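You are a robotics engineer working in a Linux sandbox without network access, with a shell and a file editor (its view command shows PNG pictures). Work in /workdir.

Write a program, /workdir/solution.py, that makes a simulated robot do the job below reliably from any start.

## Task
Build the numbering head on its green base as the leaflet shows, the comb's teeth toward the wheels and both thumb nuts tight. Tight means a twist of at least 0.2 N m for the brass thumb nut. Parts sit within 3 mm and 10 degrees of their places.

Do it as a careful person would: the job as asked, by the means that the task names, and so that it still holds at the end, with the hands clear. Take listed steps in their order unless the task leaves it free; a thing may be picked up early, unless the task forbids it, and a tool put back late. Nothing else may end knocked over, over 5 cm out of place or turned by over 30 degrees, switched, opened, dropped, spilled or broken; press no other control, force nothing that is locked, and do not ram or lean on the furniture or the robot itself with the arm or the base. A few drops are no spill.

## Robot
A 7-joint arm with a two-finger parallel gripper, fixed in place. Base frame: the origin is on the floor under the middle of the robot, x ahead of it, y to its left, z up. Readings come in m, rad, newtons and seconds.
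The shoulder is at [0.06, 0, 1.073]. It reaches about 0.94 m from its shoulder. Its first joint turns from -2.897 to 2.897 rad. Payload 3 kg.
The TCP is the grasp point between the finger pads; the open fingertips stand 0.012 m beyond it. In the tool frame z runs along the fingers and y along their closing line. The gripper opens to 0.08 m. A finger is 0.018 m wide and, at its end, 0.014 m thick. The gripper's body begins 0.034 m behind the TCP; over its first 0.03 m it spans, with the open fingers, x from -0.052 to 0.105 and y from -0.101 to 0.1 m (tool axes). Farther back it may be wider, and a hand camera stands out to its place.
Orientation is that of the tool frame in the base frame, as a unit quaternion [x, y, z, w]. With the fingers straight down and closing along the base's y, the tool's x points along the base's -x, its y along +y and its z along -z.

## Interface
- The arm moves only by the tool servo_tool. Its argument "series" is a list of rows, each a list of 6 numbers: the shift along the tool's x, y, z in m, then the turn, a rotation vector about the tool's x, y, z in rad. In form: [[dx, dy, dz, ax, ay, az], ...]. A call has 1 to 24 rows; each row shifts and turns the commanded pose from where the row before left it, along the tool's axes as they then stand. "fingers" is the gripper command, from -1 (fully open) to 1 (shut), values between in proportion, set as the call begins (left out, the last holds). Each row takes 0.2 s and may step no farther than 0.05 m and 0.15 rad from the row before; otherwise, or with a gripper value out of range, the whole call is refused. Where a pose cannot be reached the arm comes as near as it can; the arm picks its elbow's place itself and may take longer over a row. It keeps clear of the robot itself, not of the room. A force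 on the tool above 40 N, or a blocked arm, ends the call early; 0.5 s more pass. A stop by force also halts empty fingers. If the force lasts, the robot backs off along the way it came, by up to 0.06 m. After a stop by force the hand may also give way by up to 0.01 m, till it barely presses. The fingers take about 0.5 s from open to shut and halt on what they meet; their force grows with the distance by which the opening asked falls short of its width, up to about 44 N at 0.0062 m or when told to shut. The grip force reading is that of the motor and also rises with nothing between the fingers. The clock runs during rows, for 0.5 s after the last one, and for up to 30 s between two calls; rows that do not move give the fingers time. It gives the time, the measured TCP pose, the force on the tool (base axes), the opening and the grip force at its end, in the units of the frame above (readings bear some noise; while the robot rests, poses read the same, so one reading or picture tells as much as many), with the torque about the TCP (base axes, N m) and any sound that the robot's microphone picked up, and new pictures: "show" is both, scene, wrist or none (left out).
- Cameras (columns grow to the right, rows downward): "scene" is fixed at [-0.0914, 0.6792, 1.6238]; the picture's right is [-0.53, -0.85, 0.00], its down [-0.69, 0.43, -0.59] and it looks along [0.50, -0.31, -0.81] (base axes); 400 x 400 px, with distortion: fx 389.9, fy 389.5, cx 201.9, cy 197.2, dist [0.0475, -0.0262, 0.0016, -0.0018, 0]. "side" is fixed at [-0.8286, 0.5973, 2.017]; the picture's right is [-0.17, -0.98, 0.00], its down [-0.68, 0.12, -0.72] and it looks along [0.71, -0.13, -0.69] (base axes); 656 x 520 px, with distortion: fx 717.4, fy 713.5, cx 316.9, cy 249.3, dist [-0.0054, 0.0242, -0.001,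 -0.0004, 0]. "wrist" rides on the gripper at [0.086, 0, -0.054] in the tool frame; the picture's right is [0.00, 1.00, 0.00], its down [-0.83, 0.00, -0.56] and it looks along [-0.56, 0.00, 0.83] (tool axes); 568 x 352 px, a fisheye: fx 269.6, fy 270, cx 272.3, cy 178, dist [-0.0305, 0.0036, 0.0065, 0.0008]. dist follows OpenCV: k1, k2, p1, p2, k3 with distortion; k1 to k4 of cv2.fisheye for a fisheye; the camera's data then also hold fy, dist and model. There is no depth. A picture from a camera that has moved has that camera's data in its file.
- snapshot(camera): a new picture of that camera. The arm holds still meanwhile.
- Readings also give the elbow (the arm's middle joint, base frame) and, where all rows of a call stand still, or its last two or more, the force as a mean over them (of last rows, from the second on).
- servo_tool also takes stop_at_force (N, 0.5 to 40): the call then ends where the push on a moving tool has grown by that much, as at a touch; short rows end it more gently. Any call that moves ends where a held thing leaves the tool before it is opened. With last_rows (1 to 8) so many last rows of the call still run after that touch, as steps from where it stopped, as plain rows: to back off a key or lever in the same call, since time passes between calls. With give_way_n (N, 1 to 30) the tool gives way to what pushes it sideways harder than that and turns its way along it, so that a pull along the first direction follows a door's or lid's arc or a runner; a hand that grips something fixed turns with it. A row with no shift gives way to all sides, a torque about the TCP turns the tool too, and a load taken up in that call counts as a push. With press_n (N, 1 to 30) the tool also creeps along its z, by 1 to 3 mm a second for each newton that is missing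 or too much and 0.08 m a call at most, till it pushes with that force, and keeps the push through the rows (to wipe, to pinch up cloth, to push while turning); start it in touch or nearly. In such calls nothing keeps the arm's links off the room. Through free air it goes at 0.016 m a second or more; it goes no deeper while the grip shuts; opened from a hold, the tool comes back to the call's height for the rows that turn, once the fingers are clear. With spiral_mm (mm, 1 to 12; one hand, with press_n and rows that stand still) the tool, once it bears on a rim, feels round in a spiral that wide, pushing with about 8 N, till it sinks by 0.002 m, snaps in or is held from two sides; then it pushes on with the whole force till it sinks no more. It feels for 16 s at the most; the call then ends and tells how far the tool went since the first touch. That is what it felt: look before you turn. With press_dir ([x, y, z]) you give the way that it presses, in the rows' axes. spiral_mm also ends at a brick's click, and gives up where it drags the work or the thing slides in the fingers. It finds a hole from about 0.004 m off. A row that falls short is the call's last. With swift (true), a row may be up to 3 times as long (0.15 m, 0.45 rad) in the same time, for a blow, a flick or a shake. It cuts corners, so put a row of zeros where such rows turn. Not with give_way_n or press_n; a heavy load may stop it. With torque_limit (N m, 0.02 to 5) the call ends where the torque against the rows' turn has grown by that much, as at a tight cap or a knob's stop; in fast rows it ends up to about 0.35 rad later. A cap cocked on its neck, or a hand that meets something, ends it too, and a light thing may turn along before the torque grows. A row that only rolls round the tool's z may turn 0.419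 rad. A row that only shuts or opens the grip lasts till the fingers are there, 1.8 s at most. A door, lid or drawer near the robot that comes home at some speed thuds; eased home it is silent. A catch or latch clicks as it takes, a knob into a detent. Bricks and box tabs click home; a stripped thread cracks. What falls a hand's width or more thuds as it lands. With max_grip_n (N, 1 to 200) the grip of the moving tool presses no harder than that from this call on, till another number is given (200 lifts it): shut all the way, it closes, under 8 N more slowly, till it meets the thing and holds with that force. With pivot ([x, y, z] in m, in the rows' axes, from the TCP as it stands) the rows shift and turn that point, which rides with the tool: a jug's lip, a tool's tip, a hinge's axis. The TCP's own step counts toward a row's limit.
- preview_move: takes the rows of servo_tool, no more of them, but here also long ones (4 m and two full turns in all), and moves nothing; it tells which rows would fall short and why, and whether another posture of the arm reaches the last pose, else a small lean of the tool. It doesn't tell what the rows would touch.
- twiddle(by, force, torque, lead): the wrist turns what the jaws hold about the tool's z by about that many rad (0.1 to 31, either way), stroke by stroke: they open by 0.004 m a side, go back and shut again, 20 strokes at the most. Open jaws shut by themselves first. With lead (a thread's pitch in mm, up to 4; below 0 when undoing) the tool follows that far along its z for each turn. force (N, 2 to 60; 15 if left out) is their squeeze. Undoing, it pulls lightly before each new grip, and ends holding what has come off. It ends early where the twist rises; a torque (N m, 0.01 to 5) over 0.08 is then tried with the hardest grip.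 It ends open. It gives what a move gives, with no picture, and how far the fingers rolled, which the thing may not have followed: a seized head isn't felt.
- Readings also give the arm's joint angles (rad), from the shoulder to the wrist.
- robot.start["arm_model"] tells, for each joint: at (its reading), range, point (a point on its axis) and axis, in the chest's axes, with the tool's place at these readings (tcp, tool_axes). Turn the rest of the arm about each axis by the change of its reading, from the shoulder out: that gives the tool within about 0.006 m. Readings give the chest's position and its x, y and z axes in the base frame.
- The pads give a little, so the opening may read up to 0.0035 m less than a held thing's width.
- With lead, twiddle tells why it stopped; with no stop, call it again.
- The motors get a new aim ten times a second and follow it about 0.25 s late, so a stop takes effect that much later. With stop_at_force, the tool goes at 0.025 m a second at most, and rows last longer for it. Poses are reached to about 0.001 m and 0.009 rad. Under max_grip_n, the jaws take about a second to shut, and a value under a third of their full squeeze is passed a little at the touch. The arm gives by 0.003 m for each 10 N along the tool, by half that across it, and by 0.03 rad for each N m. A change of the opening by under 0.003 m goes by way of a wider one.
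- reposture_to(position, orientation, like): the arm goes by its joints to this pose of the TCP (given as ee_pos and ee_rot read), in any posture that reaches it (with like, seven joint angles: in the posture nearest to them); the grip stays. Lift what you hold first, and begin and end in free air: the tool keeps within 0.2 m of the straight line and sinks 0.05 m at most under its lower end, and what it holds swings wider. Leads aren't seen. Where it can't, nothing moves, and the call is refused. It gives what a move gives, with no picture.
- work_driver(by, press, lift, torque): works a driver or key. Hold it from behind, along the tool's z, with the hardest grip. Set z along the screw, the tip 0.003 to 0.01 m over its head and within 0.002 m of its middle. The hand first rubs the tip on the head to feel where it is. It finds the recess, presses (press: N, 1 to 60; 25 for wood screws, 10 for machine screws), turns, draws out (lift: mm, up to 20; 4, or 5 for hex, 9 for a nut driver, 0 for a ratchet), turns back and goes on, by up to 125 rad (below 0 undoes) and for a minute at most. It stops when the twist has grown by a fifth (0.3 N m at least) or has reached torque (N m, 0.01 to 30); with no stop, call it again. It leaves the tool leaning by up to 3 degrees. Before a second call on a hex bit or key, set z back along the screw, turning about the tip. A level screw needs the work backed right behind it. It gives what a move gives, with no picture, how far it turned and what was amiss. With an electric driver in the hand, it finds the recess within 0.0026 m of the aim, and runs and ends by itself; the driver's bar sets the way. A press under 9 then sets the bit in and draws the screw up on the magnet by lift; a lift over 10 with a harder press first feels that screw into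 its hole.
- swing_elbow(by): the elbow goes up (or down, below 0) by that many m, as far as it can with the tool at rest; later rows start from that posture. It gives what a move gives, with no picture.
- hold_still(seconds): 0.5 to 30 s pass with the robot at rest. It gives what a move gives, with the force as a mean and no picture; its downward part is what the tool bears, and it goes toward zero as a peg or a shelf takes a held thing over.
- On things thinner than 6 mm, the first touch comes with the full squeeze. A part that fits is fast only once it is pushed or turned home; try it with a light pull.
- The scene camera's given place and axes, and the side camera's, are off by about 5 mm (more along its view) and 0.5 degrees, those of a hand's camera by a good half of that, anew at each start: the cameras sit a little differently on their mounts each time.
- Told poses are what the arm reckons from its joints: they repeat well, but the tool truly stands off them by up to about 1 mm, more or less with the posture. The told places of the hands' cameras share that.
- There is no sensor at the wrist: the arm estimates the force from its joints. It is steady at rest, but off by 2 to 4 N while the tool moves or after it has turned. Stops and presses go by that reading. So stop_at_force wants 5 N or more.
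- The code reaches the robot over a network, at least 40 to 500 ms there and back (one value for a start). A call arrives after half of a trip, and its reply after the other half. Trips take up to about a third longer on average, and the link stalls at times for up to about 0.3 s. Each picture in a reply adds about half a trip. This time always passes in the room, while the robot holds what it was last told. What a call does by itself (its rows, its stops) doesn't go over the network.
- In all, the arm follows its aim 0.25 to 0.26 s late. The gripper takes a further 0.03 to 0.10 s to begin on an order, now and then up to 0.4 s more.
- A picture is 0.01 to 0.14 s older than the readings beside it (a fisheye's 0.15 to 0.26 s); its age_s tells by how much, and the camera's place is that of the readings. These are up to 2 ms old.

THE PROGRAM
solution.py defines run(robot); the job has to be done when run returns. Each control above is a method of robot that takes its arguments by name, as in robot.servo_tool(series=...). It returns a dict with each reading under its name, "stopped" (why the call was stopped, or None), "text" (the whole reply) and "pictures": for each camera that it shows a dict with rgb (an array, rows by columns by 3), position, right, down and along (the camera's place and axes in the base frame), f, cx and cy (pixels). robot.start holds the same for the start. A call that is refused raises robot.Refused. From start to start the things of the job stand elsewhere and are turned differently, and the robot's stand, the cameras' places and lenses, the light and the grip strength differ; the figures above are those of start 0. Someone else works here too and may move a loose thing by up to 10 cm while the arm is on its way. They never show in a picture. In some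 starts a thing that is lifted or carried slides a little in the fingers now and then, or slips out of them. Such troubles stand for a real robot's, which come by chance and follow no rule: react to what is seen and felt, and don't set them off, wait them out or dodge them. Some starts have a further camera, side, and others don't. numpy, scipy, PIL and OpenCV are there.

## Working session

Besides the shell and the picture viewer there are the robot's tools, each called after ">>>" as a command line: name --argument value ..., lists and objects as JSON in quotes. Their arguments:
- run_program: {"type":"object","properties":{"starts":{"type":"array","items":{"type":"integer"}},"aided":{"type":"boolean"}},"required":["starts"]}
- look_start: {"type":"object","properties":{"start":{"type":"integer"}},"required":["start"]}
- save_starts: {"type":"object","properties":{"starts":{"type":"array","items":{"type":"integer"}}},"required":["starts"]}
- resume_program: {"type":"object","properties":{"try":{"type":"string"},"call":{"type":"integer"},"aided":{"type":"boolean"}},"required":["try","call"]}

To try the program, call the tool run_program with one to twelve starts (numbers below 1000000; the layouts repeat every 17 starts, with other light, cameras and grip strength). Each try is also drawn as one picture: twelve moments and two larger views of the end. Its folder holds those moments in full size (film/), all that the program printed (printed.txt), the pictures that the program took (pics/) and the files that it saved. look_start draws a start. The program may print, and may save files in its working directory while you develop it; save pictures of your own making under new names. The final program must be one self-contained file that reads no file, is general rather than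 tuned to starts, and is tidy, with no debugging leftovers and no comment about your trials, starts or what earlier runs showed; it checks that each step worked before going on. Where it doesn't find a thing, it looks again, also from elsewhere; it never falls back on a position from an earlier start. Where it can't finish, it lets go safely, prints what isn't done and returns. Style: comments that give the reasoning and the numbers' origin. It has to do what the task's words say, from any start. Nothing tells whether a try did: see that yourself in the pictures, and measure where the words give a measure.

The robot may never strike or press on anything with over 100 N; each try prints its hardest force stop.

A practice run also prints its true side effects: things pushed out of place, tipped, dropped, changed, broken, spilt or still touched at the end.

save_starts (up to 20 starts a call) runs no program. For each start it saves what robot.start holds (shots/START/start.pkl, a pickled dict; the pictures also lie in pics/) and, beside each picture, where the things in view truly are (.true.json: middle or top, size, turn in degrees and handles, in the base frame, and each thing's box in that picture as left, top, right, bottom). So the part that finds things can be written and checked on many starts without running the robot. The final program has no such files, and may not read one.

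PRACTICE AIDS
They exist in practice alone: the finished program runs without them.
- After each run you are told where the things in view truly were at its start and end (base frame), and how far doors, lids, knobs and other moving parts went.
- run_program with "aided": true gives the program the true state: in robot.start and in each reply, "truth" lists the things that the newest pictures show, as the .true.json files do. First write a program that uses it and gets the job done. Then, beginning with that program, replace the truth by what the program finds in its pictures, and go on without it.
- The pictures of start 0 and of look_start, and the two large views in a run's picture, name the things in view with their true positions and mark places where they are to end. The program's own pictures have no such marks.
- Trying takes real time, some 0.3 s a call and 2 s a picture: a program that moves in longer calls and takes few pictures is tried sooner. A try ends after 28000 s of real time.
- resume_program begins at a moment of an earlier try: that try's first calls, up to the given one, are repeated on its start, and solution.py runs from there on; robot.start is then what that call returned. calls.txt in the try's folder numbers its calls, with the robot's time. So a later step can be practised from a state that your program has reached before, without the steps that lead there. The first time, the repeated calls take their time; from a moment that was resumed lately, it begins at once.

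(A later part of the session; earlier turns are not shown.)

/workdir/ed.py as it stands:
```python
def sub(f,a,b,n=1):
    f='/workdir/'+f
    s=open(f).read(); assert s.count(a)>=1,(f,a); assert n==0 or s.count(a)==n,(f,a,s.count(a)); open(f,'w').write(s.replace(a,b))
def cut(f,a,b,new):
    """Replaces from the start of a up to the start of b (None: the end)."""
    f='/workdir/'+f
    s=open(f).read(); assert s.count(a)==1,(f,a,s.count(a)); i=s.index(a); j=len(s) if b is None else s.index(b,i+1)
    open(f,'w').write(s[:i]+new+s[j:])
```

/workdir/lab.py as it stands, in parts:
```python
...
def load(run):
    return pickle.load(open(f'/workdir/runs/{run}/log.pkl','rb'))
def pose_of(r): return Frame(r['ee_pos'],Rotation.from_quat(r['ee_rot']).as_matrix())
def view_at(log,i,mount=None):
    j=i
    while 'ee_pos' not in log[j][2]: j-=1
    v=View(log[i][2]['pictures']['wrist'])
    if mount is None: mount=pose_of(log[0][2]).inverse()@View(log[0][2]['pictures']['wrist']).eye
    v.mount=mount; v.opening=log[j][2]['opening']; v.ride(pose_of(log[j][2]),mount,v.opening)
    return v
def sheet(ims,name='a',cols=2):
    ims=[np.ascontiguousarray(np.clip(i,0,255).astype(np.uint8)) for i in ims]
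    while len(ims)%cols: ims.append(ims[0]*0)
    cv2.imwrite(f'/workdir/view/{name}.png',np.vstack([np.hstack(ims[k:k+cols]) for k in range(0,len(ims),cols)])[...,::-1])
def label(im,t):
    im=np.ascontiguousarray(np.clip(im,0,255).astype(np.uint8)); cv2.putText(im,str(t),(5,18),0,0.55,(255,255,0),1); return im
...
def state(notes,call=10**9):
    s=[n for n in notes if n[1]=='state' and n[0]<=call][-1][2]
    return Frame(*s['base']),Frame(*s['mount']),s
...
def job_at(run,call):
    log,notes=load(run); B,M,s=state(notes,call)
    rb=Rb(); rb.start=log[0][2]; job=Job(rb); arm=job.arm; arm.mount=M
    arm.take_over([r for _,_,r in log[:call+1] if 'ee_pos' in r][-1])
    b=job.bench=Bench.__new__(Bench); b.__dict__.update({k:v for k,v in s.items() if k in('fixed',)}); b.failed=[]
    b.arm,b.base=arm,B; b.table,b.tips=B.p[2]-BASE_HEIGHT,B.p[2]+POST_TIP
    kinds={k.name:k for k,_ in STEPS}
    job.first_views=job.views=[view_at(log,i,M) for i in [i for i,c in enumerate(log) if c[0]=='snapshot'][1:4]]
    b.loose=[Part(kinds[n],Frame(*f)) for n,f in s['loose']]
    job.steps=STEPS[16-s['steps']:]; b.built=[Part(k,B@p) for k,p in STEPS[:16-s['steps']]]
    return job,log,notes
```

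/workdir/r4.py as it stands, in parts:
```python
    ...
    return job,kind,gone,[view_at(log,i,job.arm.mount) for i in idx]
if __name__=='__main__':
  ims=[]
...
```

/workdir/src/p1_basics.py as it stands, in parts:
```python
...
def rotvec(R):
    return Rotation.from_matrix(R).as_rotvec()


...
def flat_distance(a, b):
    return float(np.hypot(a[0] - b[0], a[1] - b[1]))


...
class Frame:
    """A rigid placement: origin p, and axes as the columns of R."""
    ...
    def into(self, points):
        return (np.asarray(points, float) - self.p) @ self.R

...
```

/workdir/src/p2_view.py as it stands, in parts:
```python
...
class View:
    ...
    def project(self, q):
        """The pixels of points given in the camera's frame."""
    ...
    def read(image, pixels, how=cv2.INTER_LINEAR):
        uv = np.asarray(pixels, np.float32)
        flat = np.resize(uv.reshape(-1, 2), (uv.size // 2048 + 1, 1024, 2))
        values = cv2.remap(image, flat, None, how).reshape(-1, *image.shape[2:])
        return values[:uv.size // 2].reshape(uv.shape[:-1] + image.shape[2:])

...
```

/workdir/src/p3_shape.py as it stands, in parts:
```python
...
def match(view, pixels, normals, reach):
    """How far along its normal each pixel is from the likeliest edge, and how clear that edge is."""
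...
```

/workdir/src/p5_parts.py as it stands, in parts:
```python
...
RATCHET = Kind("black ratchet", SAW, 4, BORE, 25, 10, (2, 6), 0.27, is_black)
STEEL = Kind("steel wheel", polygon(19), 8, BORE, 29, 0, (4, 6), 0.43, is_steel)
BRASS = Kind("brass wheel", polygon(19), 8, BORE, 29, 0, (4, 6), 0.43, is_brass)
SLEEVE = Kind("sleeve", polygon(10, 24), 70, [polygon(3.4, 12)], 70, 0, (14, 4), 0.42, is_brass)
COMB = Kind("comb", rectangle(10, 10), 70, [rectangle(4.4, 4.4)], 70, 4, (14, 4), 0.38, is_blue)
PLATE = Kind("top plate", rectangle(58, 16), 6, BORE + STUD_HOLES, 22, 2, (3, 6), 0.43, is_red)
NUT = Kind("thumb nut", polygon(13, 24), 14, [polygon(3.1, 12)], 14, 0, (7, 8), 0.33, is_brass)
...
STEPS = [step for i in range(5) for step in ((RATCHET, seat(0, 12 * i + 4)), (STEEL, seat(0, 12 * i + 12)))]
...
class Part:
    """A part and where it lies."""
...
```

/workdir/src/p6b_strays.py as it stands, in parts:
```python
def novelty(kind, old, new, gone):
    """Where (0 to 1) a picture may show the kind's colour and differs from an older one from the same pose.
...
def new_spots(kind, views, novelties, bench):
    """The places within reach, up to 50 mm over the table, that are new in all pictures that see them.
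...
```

>>> run_program --starts '[208,1006,1014,209]' --aided true

```text
start 208: the program ran to its end; ended at 1017 s after 408 calls; force stops 0; side effects: none; picture: runs/035_start208/film.png
truly, at the start (base frame, m): black ratchet middle [0.53, 0.256, 0.763], turned -24.0 degrees; steel number wheel middle [0.279, 0.747, 0.765], turned -73.0 degrees; black ratchet middle [0.589, 0.23, 0.763], turned -11.0 degrees; steel number wheel middle [0.299, 0.68, 0.765], turned -1.0 degrees; black ratchet middle [0.647, 0.204, 0.763], turned 2.0 degrees; steel number wheel middle [0.32, 0.614, 0.765], turned 71.0 degrees; black ratchet middle [0.556, 0.314, 0.763], turned 15.0 degrees; steel number wheel middle [0.345, 0.768, 0.765], turned 143.0 degrees; black ratchet middle [0.614, 0.289, 0.763], turned 28.0 degrees; steel number wheel middle [0.387, 0.634, 0.765], turned -145.0 degrees; brass letter wheel middle [0.366, 0.701, 0.765], turned -73.0 degrees; blue pawl comb middle [0.529, 0.607, 0.775], turned -51.0 degrees; brass sleeve middle [0.159, 0.612, 0.775], turned 44.0 degrees; red top plate middle [0.662, 0.423, 0.759], turned -47.0 degrees; brass thumb nut middle [0.707, 0.465, 0.747], turned 163.0 degrees; brass thumb nut middle [0.793, 0.431, 0.747], turned 75.0 degrees
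truly, at the end (base frame, m): black ratchet middle [0.473, 0.501, 0.772], turned 18.0 degrees; steel number wheel middle [0.472, 0.501, 0.814], turned -70.0 degrees; black ratchet middle [0.472, 0.5, 0.784], turned 51.0 degrees; steel number wheel middle [0.473, 0.501, 0.802], turned 1.0 degrees; black ratchet middle [0.473, 0.501, 0.808], turned 54.0 degrees; steel number wheel middle [0.473, 0.5, 0.778], turned 86.0 degrees; black ratchet middle [0.473, 0.5, 0.796], turned 55.0 degrees; steel number wheel middle [0.472, 0.5, 0.826], turned 161.0 degrees; black ratchet middle [0.472, 0.5, 0.82], turned 84.0 degrees; steel number wheel middle [0.472, 0.501, 0.79], turned -129.0 degrees; brass letter wheel middle [0.473, 0.5, 0.833], turned -58.0 degrees; blue pawl comb middle [0.446, 0.526, 0.805], turned -45.0 degrees; brass sleeve middle [0.503, 0.469, 0.805], turned 83.0 degrees; red top plate middle [0.472, 0.501, 0.843], turned 135.0 degrees; brass thumb nut middle [0.503, 0.47, 0.853], turned -33.0 degrees; brass thumb nut middle [0.442, 0.531, 0.853], turned -154.0 degrees
The numbering head is built and both thumb nuts are tight.

start 1006: the program ran to its end; ended at 1295 s after 558 calls; force stops 0; side effects: none; picture: runs/035_start1006/film.png
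truly, at the start (base frame, m): black ratchet middle [0.491, 0.319, 0.763], turned -45.0 degrees; steel number wheel middle [0.192, 0.772, 0.765], turned -51.0 degrees; black ratchet middle [0.536, 0.274, 0.763], turned -32.0 degrees; steel number wheel middle [0.236, 0.717, 0.765], turned 21.0 degrees; black ratchet middle [0.582, 0.229, 0.763], turned -19.0 degrees; steel number wheel middle [0.28, 0.662, 0.765], turned 93.0 degrees; black ratchet middle [0.536, 0.364, 0.763], turned -6.0 degrees; steel number wheel middle [0.247, 0.815, 0.765], turned 165.0 degrees; black ratchet middle [0.582, 0.319, 0.763], turned 7.0 degrees; steel number wheel middle [0.334, 0.706, 0.765], turned -123.0 degrees; brass letter wheel middle [0.291, 0.761, 0.765], turned -51.0 degrees; blue pawl comb middle [0.48, 0.657, 0.775], turned 142.0 degrees; brass sleeve middle [0.113, 0.714, 0.775], turned -13.0 degrees; red top plate middle [0.653, 0.401, 0.759], turned -29.0 degrees; brass thumb nut middle [0.528, 0.158, 0.747], turned -17.0 degrees; brass thumb nut middle [0.818, 0.392, 0.747], turned -128.0 degrees
truly, at the end (base frame, m): black ratchet middle [0.436, 0.535, 0.772], turned 14.0 degrees; steel number wheel middle [0.436, 0.535, 0.814], turned -36.0 degrees; black ratchet middle [0.436, 0.535, 0.784], turned 20.0 degrees; steel number wheel middle [0.436, 0.535, 0.79], turned 22.0 degrees; black ratchet middle [0.436, 0.536, 0.796], turned 50.0 degrees; steel number wheel middle [0.436, 0.535, 0.778], turned 70.0 degrees; black ratchet middle [0.435, 0.535, 0.808], turned 57.0 degrees; steel number wheel middle [0.436, 0.535, 0.826], turned 95.0 degrees; black ratchet middle [0.435, 0.536, 0.82], turned 57.0 degrees; steel number wheel middle [0.436, 0.536,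 0.802], turned -127.0 degrees; brass letter wheel middle [0.436, 0.535, 0.834], turned -36.0 degrees; blue pawl comb middle [0.41, 0.561, 0.805], turned -45.0 degrees; brass sleeve middle [0.467, 0.505, 0.805], turned -7.0 degrees; red top plate middle [0.436, 0.536, 0.843], turned 136.0 degrees; brass thumb nut middle [0.467, 0.506, 0.853], turned 168.0 degrees; brass thumb nut middle [0.405, 0.565, 0.853], turned 36.0 degrees
steel wheel: it slipped out of the fingers
steel wheel: it slipped out of the fingers
steel wheel: it is no longer where it was
comb: it slipped out of the fingers
thumb nut: it slipped out of the fingers
The numbering head is built and both thumb nuts are tight.

start 1014: the program ran to its end; ended at 923 s after 366 calls; force stops 0; side effects: none; picture: runs/035_start1014/film.png
truly, at the start (base frame, m): black ratchet middle [0.428, 0.214, 0.763], turned -56.0 degrees; steel number wheel middle [0.181, 0.676, 0.765], turned -62.0 degrees; black ratchet middle [0.463, 0.161, 0.763], turned -43.0 degrees; steel number wheel middle [0.214, 0.615, 0.765], turned 10.0 degrees; black ratchet middle [0.499, 0.108, 0.763], turned -30.0 degrees; steel number wheel middle [0.247, 0.553, 0.765], turned 82.0 degrees; black ratchet middle [0.481, 0.25, 0.763], turned -17.0 degrees; steel number wheel middle [0.242, 0.71, 0.765], turned 154.0 degrees; black ratchet middle [0.516, 0.197, 0.763], turned -4.0 degrees; steel number wheel middle [0.308, 0.586, 0.765], turned -134.0 degrees; brass letter wheel middle [0.275, 0.648, 0.765], turned -62.0 degrees; blue pawl comb middle [0.124, 0.449, 0.775], turned 27.0 degrees; brass sleeve middle [0.486, 0.495, 0.775], turned 135.0 degrees; red top plate middle [0.567, 0.284, 0.759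], turned -41.0 degrees; brass thumb nut middle [0.282, 0.288, 0.747], turned -147.0 degrees; brass thumb nut middle [0.641, 0.094, 0.747], turned 57.0 degrees
truly, at the end (base frame, m): black ratchet middle [0.401, 0.43, 0.772], turned -17.0 degrees; steel number wheel middle [0.401, 0.43, 0.814], turned -62.0 degrees; black ratchet middle [0.401, 0.43, 0.784], turned 13.0 degrees; steel number wheel middle [0.401, 0.43, 0.79], turned 10.0 degrees; black ratchet middle [0.401, 0.43, 0.796], turned 13.0 degrees; steel number wheel middle [0.401, 0.429, 0.778], turned 82.0 degrees; black ratchet middle [0.401, 0.43, 0.808], turned 49.0 degrees; steel number wheel middle [0.401, 0.43, 0.826], turned 154.0 degrees; black ratchet middle [0.402, 0.43, 0.82], turned 54.0 degrees; steel number wheel middle [0.401, 0.43, 0.802], turned -118.0 degrees; brass letter wheel middle [0.402, 0.43, 0.833], turned -62.0 degrees; blue pawl comb middle [0.376, 0.456, 0.805], turned -45.0 degrees; brass sleeve middle [0.432, 0.399, 0.805], turned 151.0 degrees; red top plate middle [0.402, 0.43, 0.843], turned 135.0 degrees; brass thumb nut middle [0.432, 0.4, 0.853], turned -26.0 degrees; brass thumb nut middle [0.371, 0.46, 0.853], turned -132.0 degrees
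The numbering head is built and both thumb nuts are tight.

start 209: the program ran to its end; ended at 800 s after 346 calls; force stops 0; side effects: none; picture: runs/035_start209/film.png
truly, at the start (base frame, m): black ratchet middle [0.372, 0.334, 0.763], turned -49.0 degrees; steel number wheel middle [0.022, 0.629, 0.765], turned -22.0 degrees; black ratchet middle [0.414, 0.286, 0.763], turned -36.0 degrees; steel number wheel middle [0.087, 0.603, 0.765], turned 50.0 degrees; black ratchet middle [0.456, 0.238, 0.763], turned -23.0 degrees; steel number wheel middle [0.152, 0.577, 0.765], turned 122.0 degrees; black ratchet middle [0.42, 0.376, 0.763], turned -10.0 degrees; steel number wheel middle [0.048, 0.694, 0.765], turned -166.0 degrees; black ratchet middle [0.462, 0.328, 0.763], turned 3.0 degrees; steel number wheel middle [0.178, 0.642, 0.765], turned -94.0 degrees; brass letter wheel middle [0.113, 0.668, 0.765], turned -22.0 degrees; blue pawl comb middle [0.374, 0.592, 0.775], turned -128.0 degrees; brass sleeve middle [0.305, 0.662, 0.775], turned 134.0 degrees; red top plate middle [0.551, 0.405, 0.759], turned -45.0 degrees; brass thumb nut middle [0.604, 0.241, 0.747], turned 39.0 degrees; brass thumb nut middle [0.646, 0.47, 0.747], turned -171.0 degrees
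truly, at the end (base frame, m): black ratchet middle [0.331, 0.5, 0.784], turned -19.0 degrees; steel number wheel middle [0.331, 0.5, 0.802], turned -88.0 degrees; black ratchet middle [0.33, 0.501, 0.772], turned 19.0 degrees; steel number wheel middle [0.331, 0.5, 0.79], turned 20.0 degrees; black ratchet middle [0.33, 0.501, 0.796], turned 20.0 degrees; steel number wheel middle [0.331, 0.5, 0.778], turned 92.0 degrees; black ratchet middle [0.33, 0.5, 0.82], turned -60.0 degrees; steel number wheel middle [0.331, 0.5, 0.826], turned 164.0 degrees; black ratchet middle [0.331, 0.5, 0.808], turned 56.0 degrees; steel number wheel middle [0.331, 0.5, 0.814], turned -124.0 degrees; brass letter wheel middle [0.33, 0.5, 0.833], turned -34.0 degrees; blue pawl comb middle [0.305, 0.527, 0.805], turned -45.0 degrees; brass sleeve middle [0.361, 0.47, 0.805], turned -173.0 degrees; red top plate middle [0.331, 0.501, 0.843], turned 135.0 degrees; brass thumb nut middle [0.361, 0.47, 0.853], turned -144.0 degrees; brass thumb nut middle [0.3, 0.531, 0.853], turned -52.0 degrees
steel wheel: it slipped out of the fingers
The numbering head is built and both thumb nuts are tight.
```

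```bash
cd /workdir; cp -r src bak/src_1000; for s in 208 1006 1014 209; do echo == $s; grep -E "hover|close" runs/035_start$s/dev.txt | head -3; done; sed -n 12,40p runs/035_start208/dev.txt | cut -c1-170
```

```text
== 208
 hover black ratchet sup 0.64 [0.52 1.34 0.5 ] err [0.3 0.4 0.6] tilt 0
 hover steel wheel sup 0.58 [0.32 1.03 0.25] err [0.1 0.  0.3] tilt 0
 hover black ratchet sup 0.59 [0.62 1.36 0.66] err [0.2 0.9 0.3] tilt 0
== 1006
 hover black ratchet sup 0.54 [0.22 1.5  0.63] err [0.6 0.9 0.1] tilt 0
 hover steel wheel sup 0.61 [0.08 1.01 0.28] err [-0.6  1.1 -0.5] tilt 0
 hover steel wheel sup 0.70 [-0.16 -0.19  0.25] err [-0.2  0.   0.9] tilt 28
== 1014
 hover black ratchet sup 0.60 [0.61 1.27 0.59] err [0.7 0.9 0.9] tilt 0
 hover steel wheel sup 0.68 [-0.38  0.25  0.58] err [0.2 0.2 1.2] tilt 0
 hover black ratchet sup 0.51 [0.98 1.1  0.69] err [1.6 0.3 0.9] tilt 0
== 209
 hover black ratchet sup 0.48 [-0.3   0.75  0.52] err [ 0.5 -0.3  1. ] tilt 0
 hover steel wheel sup 0.77 [-0.09  0.69  0.15] err [1.  0.2 0.7] tilt 0
 hover black ratchet sup 0.53 [0.35 1.36 0.43] err [1.1 0.6 0.8] tilt 0
stock [('tchet', 530, 255, 763), ('tchet', 589, 230, 763), ('tchet', 555, 314, 763), ('tchet', 647, 204, 763), ('tchet', 614, 288, 763), ('wheel', 320, 613, 765), ('wheel
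STEP 1 black ratchet call 46
 hover black ratchet sup 0.64 [0.52 1.34 0.5 ] err [0.3 0.4 0.6] tilt 0
 pick black ratchet yaw -0.51 pitch 0.00 roll 0.00 spare 246 open 0.05 pinch [0. 0. 6.] call 49
 hand sup 0.68 [-1.17  0.22 -0.98] [-0.04  0.58 -8.36] err [-0.3  0.2  1. ] tilt 0 op 0.0264
  base sup 0.76 [ 0.64 -0.31  0.02] 0.0
 thread True depth 35.0 drop 48 F [2.2, -1.6, -1.2] yaw -0.30
  base sup 0.78 [-0.08  0.19  0.08] -0.1
 seat sup 0.56 [ 0.26 -0.09  0.22] False err [-0.8  0.1 -0.2] tilt 0 t 141.8
 seat sup 0.57 [ 0.17 -0.47  1.26] False err [-0.9 -0.3  0.9] tilt 0 t 141.8
  base sup 0.70 [-0.42 -0.06 -0.02] -0.1
 seat sup 0.51 [ 0.03 -0.05  0.58] True err [-0.7 -0.1  0.2] tilt 0 t 145.1
STEP 2 steel wheel call 61
 hover steel wheel sup 0.58 [0.32 1.03 0.25] err [0.1 0.  0.3] tilt 0
 pick steel wheel yaw -0.91 pitch 0.00 roll 0.00 spare 118 open 0.058 pinch [0. 0. 6.] call 63
 hand sup 0.60 [-0.4   0.17 -0.21] [ 0.01 -1.41  0.  ] err [-0.2  0.8  0.6] tilt 0 op 0.0372
  base sup 0.79 [ 0.02 -0.09  0.01] 0.2
 thread True depth 38.6 drop 42 F [-0.4, 0.8, -0.6] yaw -0.36
  base sup 0.76 [ 0.3  -0.03  0.16] -0.0
 seat sup 0.48 [ 0.28 -0.33  0.34] False err [-0.6 -0.1 -0. ] tilt 0 t 166.8
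 seat sup 0.53 [ 0.21 -0.67  1.9 ] False err [-0.6 -0.4  1.5] tilt 0 t 166.8
  base sup 0.68 [-0.35  0.12 -0.01] -0.2
 seat sup 0.73 [ 0.13 -0.26  0.52] False err [-0.6 -0.3  0.1] tilt 0 t 169.7
 seat sup 0.73 [-0.11 -0.5   1.34] False err [-0.8 -0.6  1. ] tilt 0 t 169.7
  base sup 0.64 [0.52 0.36 0.04] 0.0
 seat sup 0.58 [ 0.25 -0.26  1.17] True err [-1.  -0.2  0.8] tilt 0 t 173.2
STEP 3 black ratchet call 77
 hover black ratchet sup 0.59 [0.62 1.36 0.66] err [0.2 0.9 0.3] tilt 0
 pick black ratchet yaw -0.82 pitch 0.00 roll 0.00 spare 205 open 0.05 pinch [0. 0. 6.] call 79
```

```bash
cd /workdir; cat > g11.py <<'E'
import re,sys,collections
for run in sys.argv[1:]:
    L=open(f'runs/{run}/dev.txt').read().splitlines()
    R=collections.defaultdict(list); kind=None; looks=[]
    for l in L:
        if l.startswith('STEP'): kind=' '.join(l.split()[2:-2]); looks.append(0)
        m=re.match(r' (hover .*|hand|seat) sup ([\d.]+)',l)
        if m: R[kind,m[1].split()[0]].append(float(m[2]))
        if l.startswith(' seat') : looks[-1]+=1
    print(run,looks)
    print('   ',' | '.join('%s %s %.2f'%(k[0][:5],k[1],min(v)) for k,v in R.items()))
E
python3 g11.py 035_start208 035_start1006 035_start1014 035_start209; grep -n -B8 -A32 "slipped" runs/035_start1006/dev.txt | cut -c1-150 | sed -n 1,5p; awk '/STEP 2 /,/STEP 3 /' runs/035_start1006/dev.txt | cut -c1-150
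```

```text
035_start208 [3, 5, 3, 5, 3, 5, 5, 5, 5, 5, 3, 1, 1, 1, 6, 4]
    black hover 0.57 | black hand 0.60 | black seat 0.48 | steel hover 0.58 | steel hand 0.53 | steel seat 0.47 | brass hover 0.63 | brass hand 0.62 | brass seat 0.49 | sleev hover 0.73 | sleev hand 0.83 | sleev seat 0.64 | comb hover 0.86 | comb hand 0.67 | comb seat 0.45 | top p hover 0.84 | top p hand 0.76 | top p seat 0.71 | thumb hover 0.46 | thumb hand 0.67 | thumb seat 0.39
035_start1006 [5, 13, 3, 5, 5, 5, 5, 5, 5, 7, 5, 1, 1, 1, 4, 4]
    black hover 0.50 | black hand 0.48 | black seat 0.46 | steel hover 0.33 | steel seat 0.12 | steel hand 0.65 | brass hover 0.56 | brass hand 0.63 | brass seat 0.47 | sleev hover 0.81 | sleev hand 0.82 | sleev seat 0.64 | comb hover 0.70 | comb hand 0.64 | comb seat 0.53 | top p hover 0.81 | top p hand 0.77 | top p seat 0.70 | thumb hover 0.49 | thumb hand 0.59 | thumb seat 0.37
035_start1014 [3, 5, 3, 5, 3, 5, 3, 5, 3, 7, 3, 1, 1, 1, 6, 4]
    black hover 0.50 | black hand 0.65 | black seat 0.47 | steel hover 0.61 | steel hand 0.76 | steel seat 0.40 | brass hover 0.66 | brass hand 0.83 | brass seat 0.64 | sleev hover 0.83 | sleev hand 0.81 | sleev seat 0.68 | comb hover 0.80 | comb hand 0.65 | comb seat 0.60 | top p hover 0.83 | top p hand 0.72 | top p seat 0.68 | thumb hover 0.47 | thumb hand 0.74 | thumb seat 0.37
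035_start209 [1, 1, 1, 1, 1, 9, 1, 1, 1, 1, 3, 1, 1, 1, 4, 6]
    black hover 0.46 | black hand 0.57 | black seat 0.43 | steel hover 0.68 | steel hand 0.70 | steel seat 0.18 | brass hover 0.70 | brass hand 0.73 | brass seat 0.59 | sleev hover 0.85 | sleev hand 0.69 | sleev seat 0.67 | comb hover 0.67 | comb hand 0.72 | comb seat 0.51 | top p hover 0.78 | top p hand 0.76 | top p seat 0.66 | thumb hover 0.49 | thumb hand 0.65 | thumb seat 0.43
23- seat sup 0.51 [-0.01 -0.3  -0.28] False err [ 0.   0.5 -1. ] tilt 0 t 99.6
24- seat sup 0.51 [-0.26 -0.6   0.7 ] False err [-0.2  0.2  0. ] tilt 0 t 99.6
25-  base sup 0.64 [0.15 0.08 0.25] -0.1
26- seat sup 0.46 [-0.06 -0.66  0.84] True err [-0.2  0.2  0.1] tilt 0 t 103.0
27-STEP 2 steel wheel call 49
STEP 2 steel wheel call 49
 hover steel wheel sup 0.61 [0.08 1.01 0.28] err [-0.6  1.1 -0.5] tilt 0
 pick steel wheel yaw -0.73 pitch 0.00 roll 0.00 spare 86 open 0.0579 pinch [0. 0. 6.] call 51
   short stopped in row 9: the held thing left the tool; the commanded pose is now the measured one [-13.36  29.85 -13.53   3.65  -4.76   3.58] [3.9, 
TROUBLE steel wheel it slipped out of the fingers call 55 None
   short None [-1.83  5.79 -0.32 -2.82  0.36 -7.19] [0.4, -0.3, -0.4] [0.984, 0.496, 0.037, 1.773, -0.024, 0.869, -0.278]
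   NEW steel number wheel [313. 635. 752.] yaw 88.0 tilt 28 call 58
  base sup 0.72 [-0.46  0.16  0.19] 0.1
 seat sup 0.12 [-0.05  0.02 -0.07] False err [124.  -98.6  25.2] tilt 28 t 119.5
 seat sup 0.19 [ 0.03  0.09 66.61] True err [124.1 -98.5  91.9] tilt 28 t 119.5
  base sup 0.67 [ 0.15 -0.28  0.04] -0.1
 seat sup 0.17 [0.02 0.17 0.42] False err [124.2 -98.1  25.7] tilt 28 t 122.0
 seat sup 0.18 [0.04 0.11 3.32] False err [124.2 -98.2  28.6] tilt 28 t 122.0
  base sup 0.62 [0.25 0.2  0.21] 0.0
 seat sup 0.20 [-0.04 -0.18  0.01] False err [123.8 -98.4  25.3] tilt 28 t 125.1
 seat sup 0.20 [-0.04 -0.18  0.01] False err [123.8 -98.4  25.3] tilt 28 t 125.1
  base sup 0.62 [-0.49  0.14 -0.  ] -0.0
 seat sup 0.19 [-0.19 -0.07  0.69] True err [123.9 -98.8  26. ] tilt 28 t 132.2
 seat sup 0.25 [-0.03  0.11  3.09] True err [124.1 -98.6  28.4] tilt 28 t 132.2
  base sup 0.66 [0.54 0.26 0.14] 0.1
  spots [0.72 0.12 0.07 0.07 0.07 0.06]
  inspect steel wheel [152.  24. -27.] sup 0.81 True tilt 28 err [-0.   0.2  0.7] tilt 28 call 77
 hover steel wheel sup 0.70 [-0.16 -0.19  0.25] err [-0.2  0.   0.9] tilt 28
 pick steel wheel yaw 0.01 pitch -0.17 roll 0.12 spare 104 open 0.0576 pinch [ 1.76 -0.    9.27] call 79
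 hand sup 0.86 [ 0.53  0.36 -0.55] [-0.02 -1.14 -0.  ] err [-0.9  0.1  1.7] tilt 1 op 0.0372
  base sup 0.79 [ 0.16 -0.22  0.12] -0.1
 thread True depth 30.2 drop 50 F [0.6, -0.6, -0.6] yaw -0.18
  base sup 0.78 [ 0.12 -0.28  0.26] 0.1
 seat sup 0.61 [ 0.43 -0.31  0.14] False err [ 0.1  0.7 -0.6] tilt 0 t 181.9
 seat sup 0.63 [ 0.47 -0.63  1.59] False err [0.2 0.4 0.9] tilt 0 t 181.9
  base sup 0.69 [-0.64  0.01  0.09] 0.1
 seat sup 0.68 [ 0.1  -0.34  0.64] False err [ 0.2  0.2 -0.1] tilt 0 t 185.2
 seat sup 0.69 [-0.15 -0.6   1.56] False err [-0.  -0.   0.9] tilt 0 t 185.2
  base sup 0.66 [0.36 0.31 0.15] -0.2
 seat sup 0.57 [ 0.12 -0.52  1.14] True err [-0.2  0.1  0.5] tilt 0 t 188.3
STEP 3 black ratchet call 93
```

```bash
cd /workdir; grep -v -E "base sup|seat sup" runs/035_start1006/dev.txt | awk '/STEP 10 /,0' | cut -c1-140
```

```text
STEP 10 steel wheel call 203
 hover steel wheel sup 0.60 [0.61 2.22 0.77] err [-0.1  2.4 -0.3] tilt 0
 pick steel wheel yaw -0.82 pitch -0.39 roll 0.00 spare 13 open 0.0579 pinch [ 0. -0.  6.] call 205
   short stopped in row 8: the held thing left the tool; the commanded pose is now the measured one [ 126.48  169.57    9.43 -282.22   73.09
TROUBLE steel wheel it slipped out of the fingers call 209 None
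   NEW steel number wheel [256. 792. 761.] yaw 150.0 tilt 16 call 213
  spots [0.54 0.52 0.49 0.47 0.36 0.34]
  inspect steel wheel [-52.  36.  -9.] sup 0.37 False tilt 77 err [  1.5 -61.  -19.9] tilt 0 call 223
  inspect steel wheel [332.  28. -27.] sup 0.36 False tilt 91 err [-88.6 -50.   -5.4] tilt 16 call 230
  inspect steel wheel [260.  36. -27.] sup 0.34 True tilt 88 err [ -40.4 -110.7   -5.3] tilt 16 call 237
  found steel wheel [0.63 0.52 0.31 0.29 0.28 0.26 0.26 0.25 0.24 0.23 0.22 0.21 0.2  0.18]
stock [('wheel', 290, 760, 764), ('leeve', 111, 714, 775), ('comb', 485, 654, 776), ('plate', 653, 401, 758), ('b nut', 529, 157, 747), ('b 
 hover steel wheel sup 0.33 [-1.03 -0.06  0.03] err [ 0.8 -0.8  3.4] tilt 16
TROUBLE steel wheel it is no longer where it was call 245 None
  spots [0.56 0.55 0.53 0.48 0.43 0.25]
  inspect steel wheel [308. -48.  -3.] sup 0.77 True tilt 15 err [-0.4 -0.3 -0.5] tilt 16 call 259
 hover steel wheel sup 0.61 [-0.12  0.01  0.64] err [-0.5 -0.3  0.1] tilt 16
 pick steel wheel yaw 0.15 pitch -0.26 roll -0.07 spare 7 open 0.0576 pinch [ 1.32 -0.    7.71] call 261
 hand sup 0.66 [-0.16  0.41  0.22] [ 0.   -0.17 -0.  ] err [0.2 0.8 0.5] tilt 2 op 0.0375
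 thread True depth 30.1 drop 2 F [0.6, -0.3, 0.0] yaw -0.43
STEP 11 brass wheel call 278
 hover brass wheel sup 0.56 [1.17 1.83 0.48] err [ 0.1  1.3 -0.4] tilt 0
 pick brass wheel yaw -0.75 pitch -0.10 roll 0.00 spare 8 open 0.0576 pinch [-0.  0.  6.] call 280
 hand sup 0.63 [-0.26  0.34 -0.44] [-0.  -1.5  0. ] err [-0.   1.4 -0.1] tilt 0 op 0.0375
 thread True depth 17.7 drop 6 F [-0.9, 3.0, -0.9] yaw -0.17
STEP 12 sleeve call 294
 hover sleeve sup 0.81 [0.9  1.07 0.49] err [-0.8  1.1  0.2] tilt 0
 pick sleeve yaw -0.71 pitch 0.00 roll 0.00 spare 72 open 0.0396 pinch [0. 0. 4.] call 296
 hand sup 0.82 [ 1.28  0.35 -1.43] [0.04 0.4  0.  ] err [-0.6 -0.7  1.5] tilt 0 op 0.0192
   short stopped in row 3: the force on the tool changed by as much as was asked; the commanded pose now lies on the row's line, as far alon
 thread False depth -1.1 drop 0 F [0.3, 0.2, 0.3] yaw 0.15
  spiral depth 78.9 None [-0.8, -0.2, -1.1] 559.6
STEP 13 comb call 308
 hover comb sup 0.74 [0.51 0.14 0.18] err [0.5 0.7 0.8] tilt 0 dyaw -0
  teeth [0.77 0.12 0.   0.11] err [0.5 0.7 0.8] tilt 0 dyaw -0
 pick comb yaw -2.44 pitch 0.00 roll 0.00 spare 9 open 0.0405 pinch [0. 0. 4.] call 310
   short stopped in row 11: the held thing left the tool; the commanded pose is now the measured one [  -3.38  -73.22   76.59   -4.08   -6.5
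TROUBLE comb it slipped out of the fingers call 314 None
   NEW blue pawl comb [494. 592. 750.] yaw -132.0 tilt 90 call 318
  spots [0.63 0.36 0.35 0.34 0.33 0.33]
  teeth [0.23 0.19 0.55 0.   0.21 0.   0.18 0.18] err [-0.1  0.1  0.6] tilt 90 dyaw 0
  inspect comb [ -8. -84. -27.] sup 0.56 True tilt 90 err [-0.1  0.1  0.6] tilt 90 dyaw 0 call 328
 hover comb sup 0.70 [ 0.18 -0.25  0.59] err [ 0.1 -0.2  1.2] tilt 90 dyaw 0
  teeth [0.   0.   0.05 0.11 0.   0.09 0.06 0.  ] err [ 0.1 -0.2  1.2] tilt 90 dyaw 0
 pick comb yaw 2.26 pitch -0.07 roll 0.00 spare 30 open 0.0795 pinch [ 0. 21.  4.] call 330
 hand sup 0.90 [-0.77 -0.02  0.96] [ 0.23 -0.76 -0.  ] err [ 0.2 -0.6  0.7] tilt 90 dyaw -0 op 0.0705
 set down comb tilt 90 low 1.2 pitch -0.06 None
   NEW blue pawl comb [260. 477. 750.] yaw -27.0 tilt 90 call 342
  teeth [0.15 0.18 0.08 0.27 0.15 0.64 0.   0.14] err [-0.7  0.4  0.4] tilt 90 dyaw 0
  inspect comb [ 88.65 169.05 -18.55] sup 0.61 True tilt 90 err [-0.7  0.4  0.4] tilt 90 dyaw 0 call 346
 hover comb sup 0.73 [ 0.51 -0.18  0.39] err [-0.2  0.2  0.7] tilt 90 dyaw 0
  teeth [0.54 0.   0.16 0.22 0.28 0.18 0.15 0.04] err [-0.2  0.2  0.7] tilt 90 dyaw 0
 pick comb yaw 2.28 pitch -0.48 roll 0.01 spare 163 open 0.0519 pinch [23.56 -6.   -5.29] call 348
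 hand sup 0.64 [-0.25  0.2   0.19] [ 0.13 -0.27 -0.01] err [-1.   0.3  0.4] tilt 0 dyaw -1 op 0.0321
   short stopped in row 2: the force on the tool changed by as much as was asked; the commanded pose now lies on the row's line, as far alon
 set down comb tilt 0 low 0.8 pitch 1.09 stopped in row 2: the force on the tool changed by as much as was asked; the commanded pose now lie
   NEW blue pawl comb [345. 365. 775.] yaw -150.0 tilt 0 call 361
  teeth [0.19 0.13 0.68 0.18] err [0.3 0.1 0.9] tilt 0 dyaw -0
  inspect comb [-57.53 180.71   5.88] sup 0.66 True tilt 0 err [ 0.3  0.1 -0.7] tilt 0 dyaw -0 call 365
 hover comb sup 0.76 [0.79 0.35 0.98] err [1.1 0.5 0.3] tilt 0 dyaw -0
  teeth [0.76 0.18 0.   0.29] err [1.1 0.5 0.3] tilt 0 dyaw -0
 pick comb yaw -1.17 pitch 0.00 roll -0.00 spare 317 open 0.0399 pinch [-0.  0.  4.] call 368
 hand sup 0.78 [ 0.82  0.45 -0.92] [ 0.17  0.55 -0.01] err [-0.6  0.3  1.2] tilt 0 dyaw -0 op 0.0201
   short stopped in row 18: the force on the tool changed by as much as was asked; the commanded pose now lies on the row's line, as far alo
 thread False depth 82.0 drop 0 F [-2.6, 0.1, -0.3] yaw 0.55
  spiral depth 81.7 stopped in row 2: it sank and bears again, or is held from two sides; the commanded pose is now the measured one [-2.8, 
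  teeth [0.   0.27 0.04 0.14] err [ 0.6 -0.1  0.5] tilt 0 dyaw -1
STEP 14 top plate call 382
 hover top plate sup 0.81 [-0.06  0.23  0.99] err [0.3 0.6 0.1] tilt 0 dyaw 180
 pick top plate yaw -1.89 pitch 0.00 roll 0.00 spare 68 open 0.0519 pinch [0. 0. 6.] call 384
 hand sup 0.77 [-0.16  0.46 -0.19] [-0.01  0.28  0.03] err [-0.9  0.4  1. ] tilt 0 dyaw -180 op 0.0318
 thread True depth 10.8 drop 4 F [-1.7, -2.6, 0.1] yaw 0.62
STEP 15 thumb nut call 395
 hover thumb nut sup 0.55 [-0.24  1.94  0.55] err [0.4 1.1 0.2] tilt 0
 pick thumb nut yaw -0.85 pitch 0.00 roll 0.00 spare 283 open 0.0459 pinch [0. 0. 8.] call 397
   short stopped in row 11: the held thing left the tool; the commanded pose is now the measured one [-145.09  204.69   79.89   -4.99   -2.0
TROUBLE thumb nut it slipped out of the fingers call 401 None
   NEW brass thumb nut [520. 202. 747.] yaw 15.0 tilt 0 call 405
  spots [0.7  0.69 0.69 0.64 0.62 0.57]
  inspect thumb nut [256.  36. -21.] sup 0.27 True tilt 62 err [-286.9  505.4   -0.7] tilt 0 call 415
  inspect thumb nut [320.  24. -21.] sup 0.26 True tilt 97 err [-343.   527.7    7.1] tilt 0 call 422
  inspect thumb nut [-296.  180.  -21.] sup 0.72 True tilt 0 err [ 0.2  0.  -0.7] tilt 0 call 429
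 hover thumb nut sup 0.49 [1.17 0.45 0.44] err [ 1.3  0.5 -0.3] tilt 0
 pick thumb nut yaw -0.88 pitch 0.00 roll -0.00 spare 274 open 0.0456 pinch [-0.  0.  8.] call 432
 hand sup 0.67 [ 1.31  0.09 -1.69] [-0.02 -0.64  0.  ] err [0.3 0.6 1.3] tilt 2 op 0.0264
 hand sup 0.70 [ 0.62  0.01 -0.49] [-0.02  0.13 -0.  ] err [0.5 0.5 2.2] tilt 2 op 0.0264
   short stopped in row 3: the force on the tool changed by as much as was asked; the commanded pose now lies on the row's line, as far alon
 thread False depth -2.0 drop 2 F [-0.8, -1.5, 0.0] yaw 2.26
   short stopped in row 5: the force on the tool changed by as much as was asked; the commanded pose now lies on the row's line, as far alon
  turned, sank 1.9 caught True rose 0.0 [1.8, 1.0, -0.5]
 twiddle None 19.199 7 [(0.856, -59.0)] t 946.5
 twiddle the twist at the wrist rose to the torque asked for 15.01 7 [(0.853, 178.0)] t 1016.8
   twist -0.03 0.0246 19.4 4.7 [(0.853, 179.0)]
   twist 0.12 0.0246 19.7 3.5 [(0.853, 175.0)]
   twist 0.18 0.0246 20.5 4.7 [(0.853, 169.0)]
   twist 0.02 0.0255 19.5 2.3 [(0.853, 169.0)]
   twist 0.0 0.0261 20.4 0.5 [(0.853, 168.0)]
   twist 0.08 0.0264 19.6 2.3 [(0.853, 168.0)]
   twist 0.02 0.0261 19.9 2.0 [(0.853, 168.0)]
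   twist -0.06 0.0252 20.1 4.7 [(0.853, 168.0)]
   twist 0.11 0.0246 19.5 2.4 [(0.853, 168.0)]
   twist 0.09 0.0255 20.6 4.6 [(0.853, 168.0)]
   twist -0.03 0.0261 19.7 1.6 [(0.853, 168.0)]
   twist 0.0 0.0264 20.0 1.5 [(0.853, 168.0)]
STEP 16 thumb nut call 485
 hover thumb nut sup 0.52 [-0.49  0.94  1.21] err [0.2 1.  0.5] tilt 0
 pick thumb nut yaw -1.00 pitch -0.49 roll 0.00 spare 3 open 0.0465 pinch [ 4.24  0.   10.44] call 487
 hand sup 0.59 [ 0.47  0.19 -0.53] [ 0.02 -0.24  0.  ] err [-0.3  0.4  0.6] tilt 0 op 0.0261
   short stopped in row 2: the force on the tool changed by as much as was asked; the commanded pose now lies on the row's line, as far alon
 set down thumb nut tilt 0 low 1.3 pitch -0.49 stopped in row 2: the force on the tool changed by as much as was asked; the commanded pose n
   NEW brass thumb nut [246. 467. 747.] yaw -69.0 tilt 0 call 498
  inspect thumb nut [ 84.38 183.65 -21.66] sup 0.68 True tilt 0 err [-0.   0.6 -0.7] tilt 0 call 502
 hover thumb nut sup 0.58 [-0.34  0.26  0.28] err [-0.3  0.9 -0.4] tilt 0
 pick thumb nut yaw -0.68 pitch -0.00 roll 0.00 spare 274 open 0.0459 pinch [ 0. -0.  8.] call 505
 hand sup 0.67 [ 1.04  0.27 -1.97] [-0.   -0.96  0.  ] err [-0.1 -0.1  1.6] tilt 1 op 0.0261
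 hand sup 0.72 [ 0.52  0.07 -0.38] [-0.    0.08  0.  ] err [0.4 0.7 1.6] tilt 1 op 0.0261
   short stopped in row 3: the force on the tool changed by as much as was asked; the commanded pose now lies on the row's line, as far alon
 thread False depth -1.6 drop 2 F [0.2, 0.2, -0.4] yaw 2.12
   short stopped in row 3: the force on the tool changed by as much as was asked; the commanded pose now lies on the row's line, as far alon
  turned, sank 1.0 caught True rose 0.0 [0.8, 3.4, -0.9]
 twiddle None 19.024 7 [(0.856, -176.0)] t 1189.2
 twiddle the twist at the wrist rose to the torque asked for 15.411 7 [(0.853, 45.0)] t 1259.2
   twist 0.06 0.0255 20.1 5.1 [(0.853, 45.0)]
   twist 0.04 0.0246 20.4 7.3 [(0.853, 45.0)]
   twist 0.26 0.0246 19.9 5.2 [(0.853, 41.0)]
   twist 0.34 0.0249 20.5 5.5 [(0.853, 37.0)]
   twist 0.16 0.0255 19.9 3.9 [(0.853, 36.0)]
   twist 0.07 0.0261 19.7 6.1 [(0.853, 36.0)]
   twist 0.02 0.0264 20.5 6.1 [(0.853, 36.0)]
   twist 0.15 0.0258 19.9 8.0 [(0.853, 36.0)]
   twist -0.07 0.0249 20.2 6.1 [(0.853, 36.0)]
   twist 0.12 0.0246 20.4 4.8 [(0.853, 36.0)]
   twist 0.21 0.0255 19.9 4.8 [(0.853, 36.0)]
   twist 0.1 0.0261 20.3 3.7 [(0.853, 36.0)]
END t 1295.0 cpu 90
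```

```bash
cd /workdir; cat k18.py | head -40; cat > g12.py <<'E'
from lab import *
def searches(run):
    """Each search in a recorded try: job, kind, new views, true places of the new part."""
    log,notes=load(run); snaps=[i for i,c in enumerate(log) if c[0]=='snapshot' and c[1]['camera']=='wrist']
    def pose(i): return pose_of([r for _,_,r in log[:i] if 'ee_pos' in r][-1])
    P=[pose(i) for i in snaps]
    def same(a,b): return np.linalg.norm(a.p-b.p)<0.004 and np.linalg.norm(rotvec(a.R.T@b.R))<0.02
    for k in range(9,len(snaps)-2):
        if all(same(P[k+j],P[1+j]) for j in range(3)):
            call=snaps[k]; job,_,_=job_at(run,call); B,M,s=state(notes,call)
            kinds={k_.name:k_ for k_,_ in STEPS}
            job.first_parts=[Part(kinds[n],Frame(*f)) for n,f in s['first']]
            kind=job.steps[0][0]; b=job.bench
            T={}
            for j in range(3):
                for t in log[snaps[k+j]][2].get('truth') or []: T[t['name'],tuple(np.round(t['centre'],2))]=t
            key=[n for n,kk in dict(ratchet=RATCHET,steel=STEEL,letter=BRASS,sleeve=SLEEVE,comb=COMB,plate=PLATE,nut=NUT).items() if kk is kind][0]
            C=[np.array(t['centre']) for t in T.values() if key in t['name'] and 'base' not in t['name']]
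            mine=[p for p in b.loose if p.kind is kind]
            if not mine: continue
            b.loose.remove(mine[0])
            C=[c for c in C if all(np.linalg.norm(c-p.middle)>0.009 for p in b.loose+b.built if p.kind is kind)]
            if len(C)==1: yield call,job,kind,[view_at(log,snaps[k+j],M) for j in range(3)],C[0]
def ranked(job,kind,views,c):
    b=job.bench
    gone=[old for old in job.first_parts if all(flat_distance(old.middle,part.middle)>0.01 for part in b.loose)]
    N=[novelty(kind,old,new,gone) for old,new in zip(job.first_views,views)]
    sc=[]
    import lab; lab.LOG=lambda *a:sc.append(a[1])
    S=new_spots(kind,views,N,b)
    r=[i for i,s in enumerate(S) if np.linalg.norm(s-c)<0.022]
    return N,S,(r[0] if r else None),sc[0]
if __name__=='__main__':
    ims=[]
    for call,job,kind,views,c in searches('035_start1006'):
        N,S,r,sc=ranked(job,kind,views,c); print(call,kind.name,r,sc)
        if call>400 or 200<call<230:
            for o,v,n in zip(job.first_views[1:],views[1:],N[1:]):
                m=v.rgb*0.6; m[...,0]+=n*200
                for i,s in enumerate(S[:5]): cv2.putText(m,str(i),tuple(np.int32(v.project(v.eye.into(s))).tolist()),0,0.5,(0,255,0),1)
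                ims+=[o.rgb,label(v.rgb,call),m]
    sheet(ims,cols=3)
E
python3 g12.py
```

```text
from ed import *
def S(f,a,b): sub('src/'+f+'.py',a,b)
S('p1_basics',"(0, -1, 0), (1, 1, 0), (-1, -1, 0)","(0, -1, 0),\n                              (1, 1, 0), (-1, -1, 0)")
S('p4_arm',"        self.now = self.robot.servo_tool(series=[STILL] * (2 if force == 200 else 6), fingers","        rows = [STILL] * (2 if force == 200 else 6)\n        self.now = self.robot.servo_tool(series=rows, fingers")
S('p4_arm','''        like = [bearing(pose.p - self.shoulder), 0, 0, self.robot.start["joint angles"][3], 0, self.robot.start["joint angles"][5], 0]''','''        plain = self.robot.start["joint angles"]
        like = [bearing(pose.p - self.shoulder), 0, 0, plain[3], 0, plain[5], 0]''')
S('p5_parts','''PLATE = Kind("top plate", rectangle(58, 16), 6, BORE + [polygon(3.6, 12, x) for x in (-43, 43)], 22''','''PLATE = Kind("top plate", rectangle(58, 16), 6, BORE + STUD_HOLES, 22''')
S('p5_parts','''BORE = [polygon(4.4, 12)]''','''BORE, STUD_HOLES = [polygon(4.4, 12)], [polygon(3.6, 12, x) for x in (-43, 43)]''')
S('p6_finding','''        outline = stencil(rows[:, :3] @ turn_z(spin).T / cell, rows[:, 3:6] @ turn_z(spin).T, int''','''        R = turn_z(spin)
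        outline = stencil(rows[:, :3] @ R.T / cell, rows[:, 3:6] @ R.T, int''')
S('p6b_strays','''    grid = np.array([top_grid(bench.base.raised(height * MM - BASE_HEIGHT), 0.6, 0.4, cell) for height in range(3, 50, 6)])''','''    levels = np.arange(3, 50, 6) * MM - BASE_HEIGHT
    grid = np.array([top_grid(bench.base.raised(level), 0.6, 0.4, cell) for level in levels])''')
S('p6b_strays','''    shifts = cell * np.array([shift for shift in itertools.product(range(-reach, reach + 1), repeat=3) if np.linalg.norm(shift) < reach])''','''    cube = np.array(list(itertools.product(range(-reach, reach + 1), repeat=3)))
    shifts = cell * cube[np.linalg.norm(cube, axis=1) < reach]''')
S('p6b_strays','''                scores = scores + cv2.matchTemplate(field, stencil(q / cell, tangents @ R.T @ screen.R, size), cv2.TM_CCORR)[at]''','''                outline = stencil(q / cell, tangents @ R.T @ screen.R, size)
                scores = scores + cv2.matchTemplate(field, outline, cv2.TM_CCORR)[at]''')
S('p7_bench',"for x in np.linspace(-half_x, half_x, 27) for y","for x in np.linspace(-half_x, half_x, 27)\n                       for y")
S('p7_bench','''    for yaw, slant, spin in itertools.product(np.arange(24) * np.pi / 12, (0, -0.06, 0.06), (closing, closing + np.pi, 0)):''','''    for yaw, slant, spin in itertools.product(ALL_ROUND, (0, -0.06, 0.06), (closing, closing + np.pi, 0)):''')
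S('p7_bench',"for way in np.arange(24) * np.pi / 12]","for way in ALL_ROUND]")
S('p7_bench',"for yaw in np.arange(24) * np.pi / 12 for","for yaw in ALL_ROUND for")
S('p1_basics',"STILL = [0.0] * 6\n","STILL = [0.0] * 6\nALL_ROUND = np.arange(24) * np.pi / 12\n")
S('p7_bench',".out(REST) for part in self.loose",".out(REST)\n                 for part in self.loose")
S('p7_bench','''if lean_at_goal < 1.2] + [(end, 0.3, 0) for end in ends]
            for side, cost, later in ways:''','''if lean_at_goal < 1.2]
            for side, cost, later in ways + [(end, 0.3, 0) for end in ends]:''')
S('p7_bench','''        for (cost, pinch, width), shallow, slack in itertools.product(holds(part, R, firm), (0, 0.25, 0.5, 0.75, 1), (20, 10)):''','''        grips = itertools.product(holds(part, R, firm), (0, 0.25, 0.5, 0.75, 1), (20, 10))
        for (cost, pinch, width), shallow, slack in grips:''')
S('p7_bench','''                best = min(best, (cost + crowding(self.room(pose.raised(drop), boxes, around)), pose.raised(drop)), key=first)''','''                higher = pose.raised(drop)
                best = min(best, (cost + crowding(self.room(higher, boxes, around)), higher), key=first)''')
S('p7_bench','''                way = tuple(np.round(np.r_[load.frame.p, load.frame.R[:, 2], load.frame.R[:, 0] * part.kind.flat_sides], 4))''','''                x, _, z = load.frame.R.T
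                way = tuple(np.round(np.r_[load.frame.p, z, x * part.kind.flat_sides], 4))''')
S('p7_bench',"The shifts, of about half a part's size, that bump into nothing and leave it more in the open; the best first.","Shifts by about half a part's size that bump into nothing and leave it more in the open, best first.")
S('p7_bench',"shift) for shift in shifts\n                 if max(touched(share * shift) for share in (0.25, 0.5, 0.75, 1)) <= touched(0 * shift)]","shift)\n                 for shift in shifts if max(touched(i / 4 * shift) for i in (1, 2, 3, 4)) <= touched(0 * shift)]")
S('p9_job',"np.sign(y), pitch) for y in","np.sign(y), pitch)\n                for y in")
S('p9_job',"        for turned, pitch, distance in ((-1.4, 0, 0.19), (0, 0.45, 0.24), (0, -0.25, 0.21), (1.4, 0, 0.19), (2.4, 0.1, 0.2)):","        looks = (-1.4, 0, 0.19), (0, 0.45, 0.24), (0, -0.25, 0.21), (1.4, 0, 0.19), (2.4, 0.1, 0.2)\n        for turned, pitch, distance in looks:")
S('p9_job',"Studies the table, and starts over from other places if that fails: the base may have been moved meanwhile.","Studies the table; if that fails, again from other places, as the base may have been moved meanwhile.")
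S('p9_job',"            comb.frame = teeth_side(COMB, near, best_fit(COMB, near, [comb.frame], 3 * MM, MM, reaches=(6, 4, 3, 2, 1.5))[1])","            _, frame = best_fit(COMB, near, [comb.frame], 3 * MM, MM, reaches=(6, 4, 3, 2, 1.5))\n            comb.frame = teeth_side(COMB, near, frame)")
S('p9_job',"Looks at a point from three sides; gives the support of the likeliest new part of this kind there, and the part.","Looks round a point; gives the support of the likeliest new part of this kind there, and the part.")
S('p9_job',"for old in self.first_parts if all(","for old in self.first_parts\n                if all(")
S('p9_job',"        spots = new_spots(kind, views, [novelty(kind, old, new, gone) for old, new in zip(self.first_views, views)], bench)","        novelties = [novelty(kind, old, new, gone) for old, new in zip(self.first_views, views)]\n        spots = [spot for spot in new_spots(kind, views, novelties, bench)\n                 if all(flat_distance(spot, empty) > 0.015 for empty in self.empty_spots)]")
67 steel wheel 0 [0.71 0.12 0.07 0.07 0.06 0.06]
213 steel wheel 3 [0.55 0.53 0.5  0.47 0.35 0.35]
249 steel wheel 3 [0.56 0.54 0.53 0.49 0.43 0.25]
318 comb 0 [0.63 0.36 0.35 0.34 0.33 0.33]
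405 thumb nut 2 [0.71 0.7  0.69 0.65 0.62 0.57]
```

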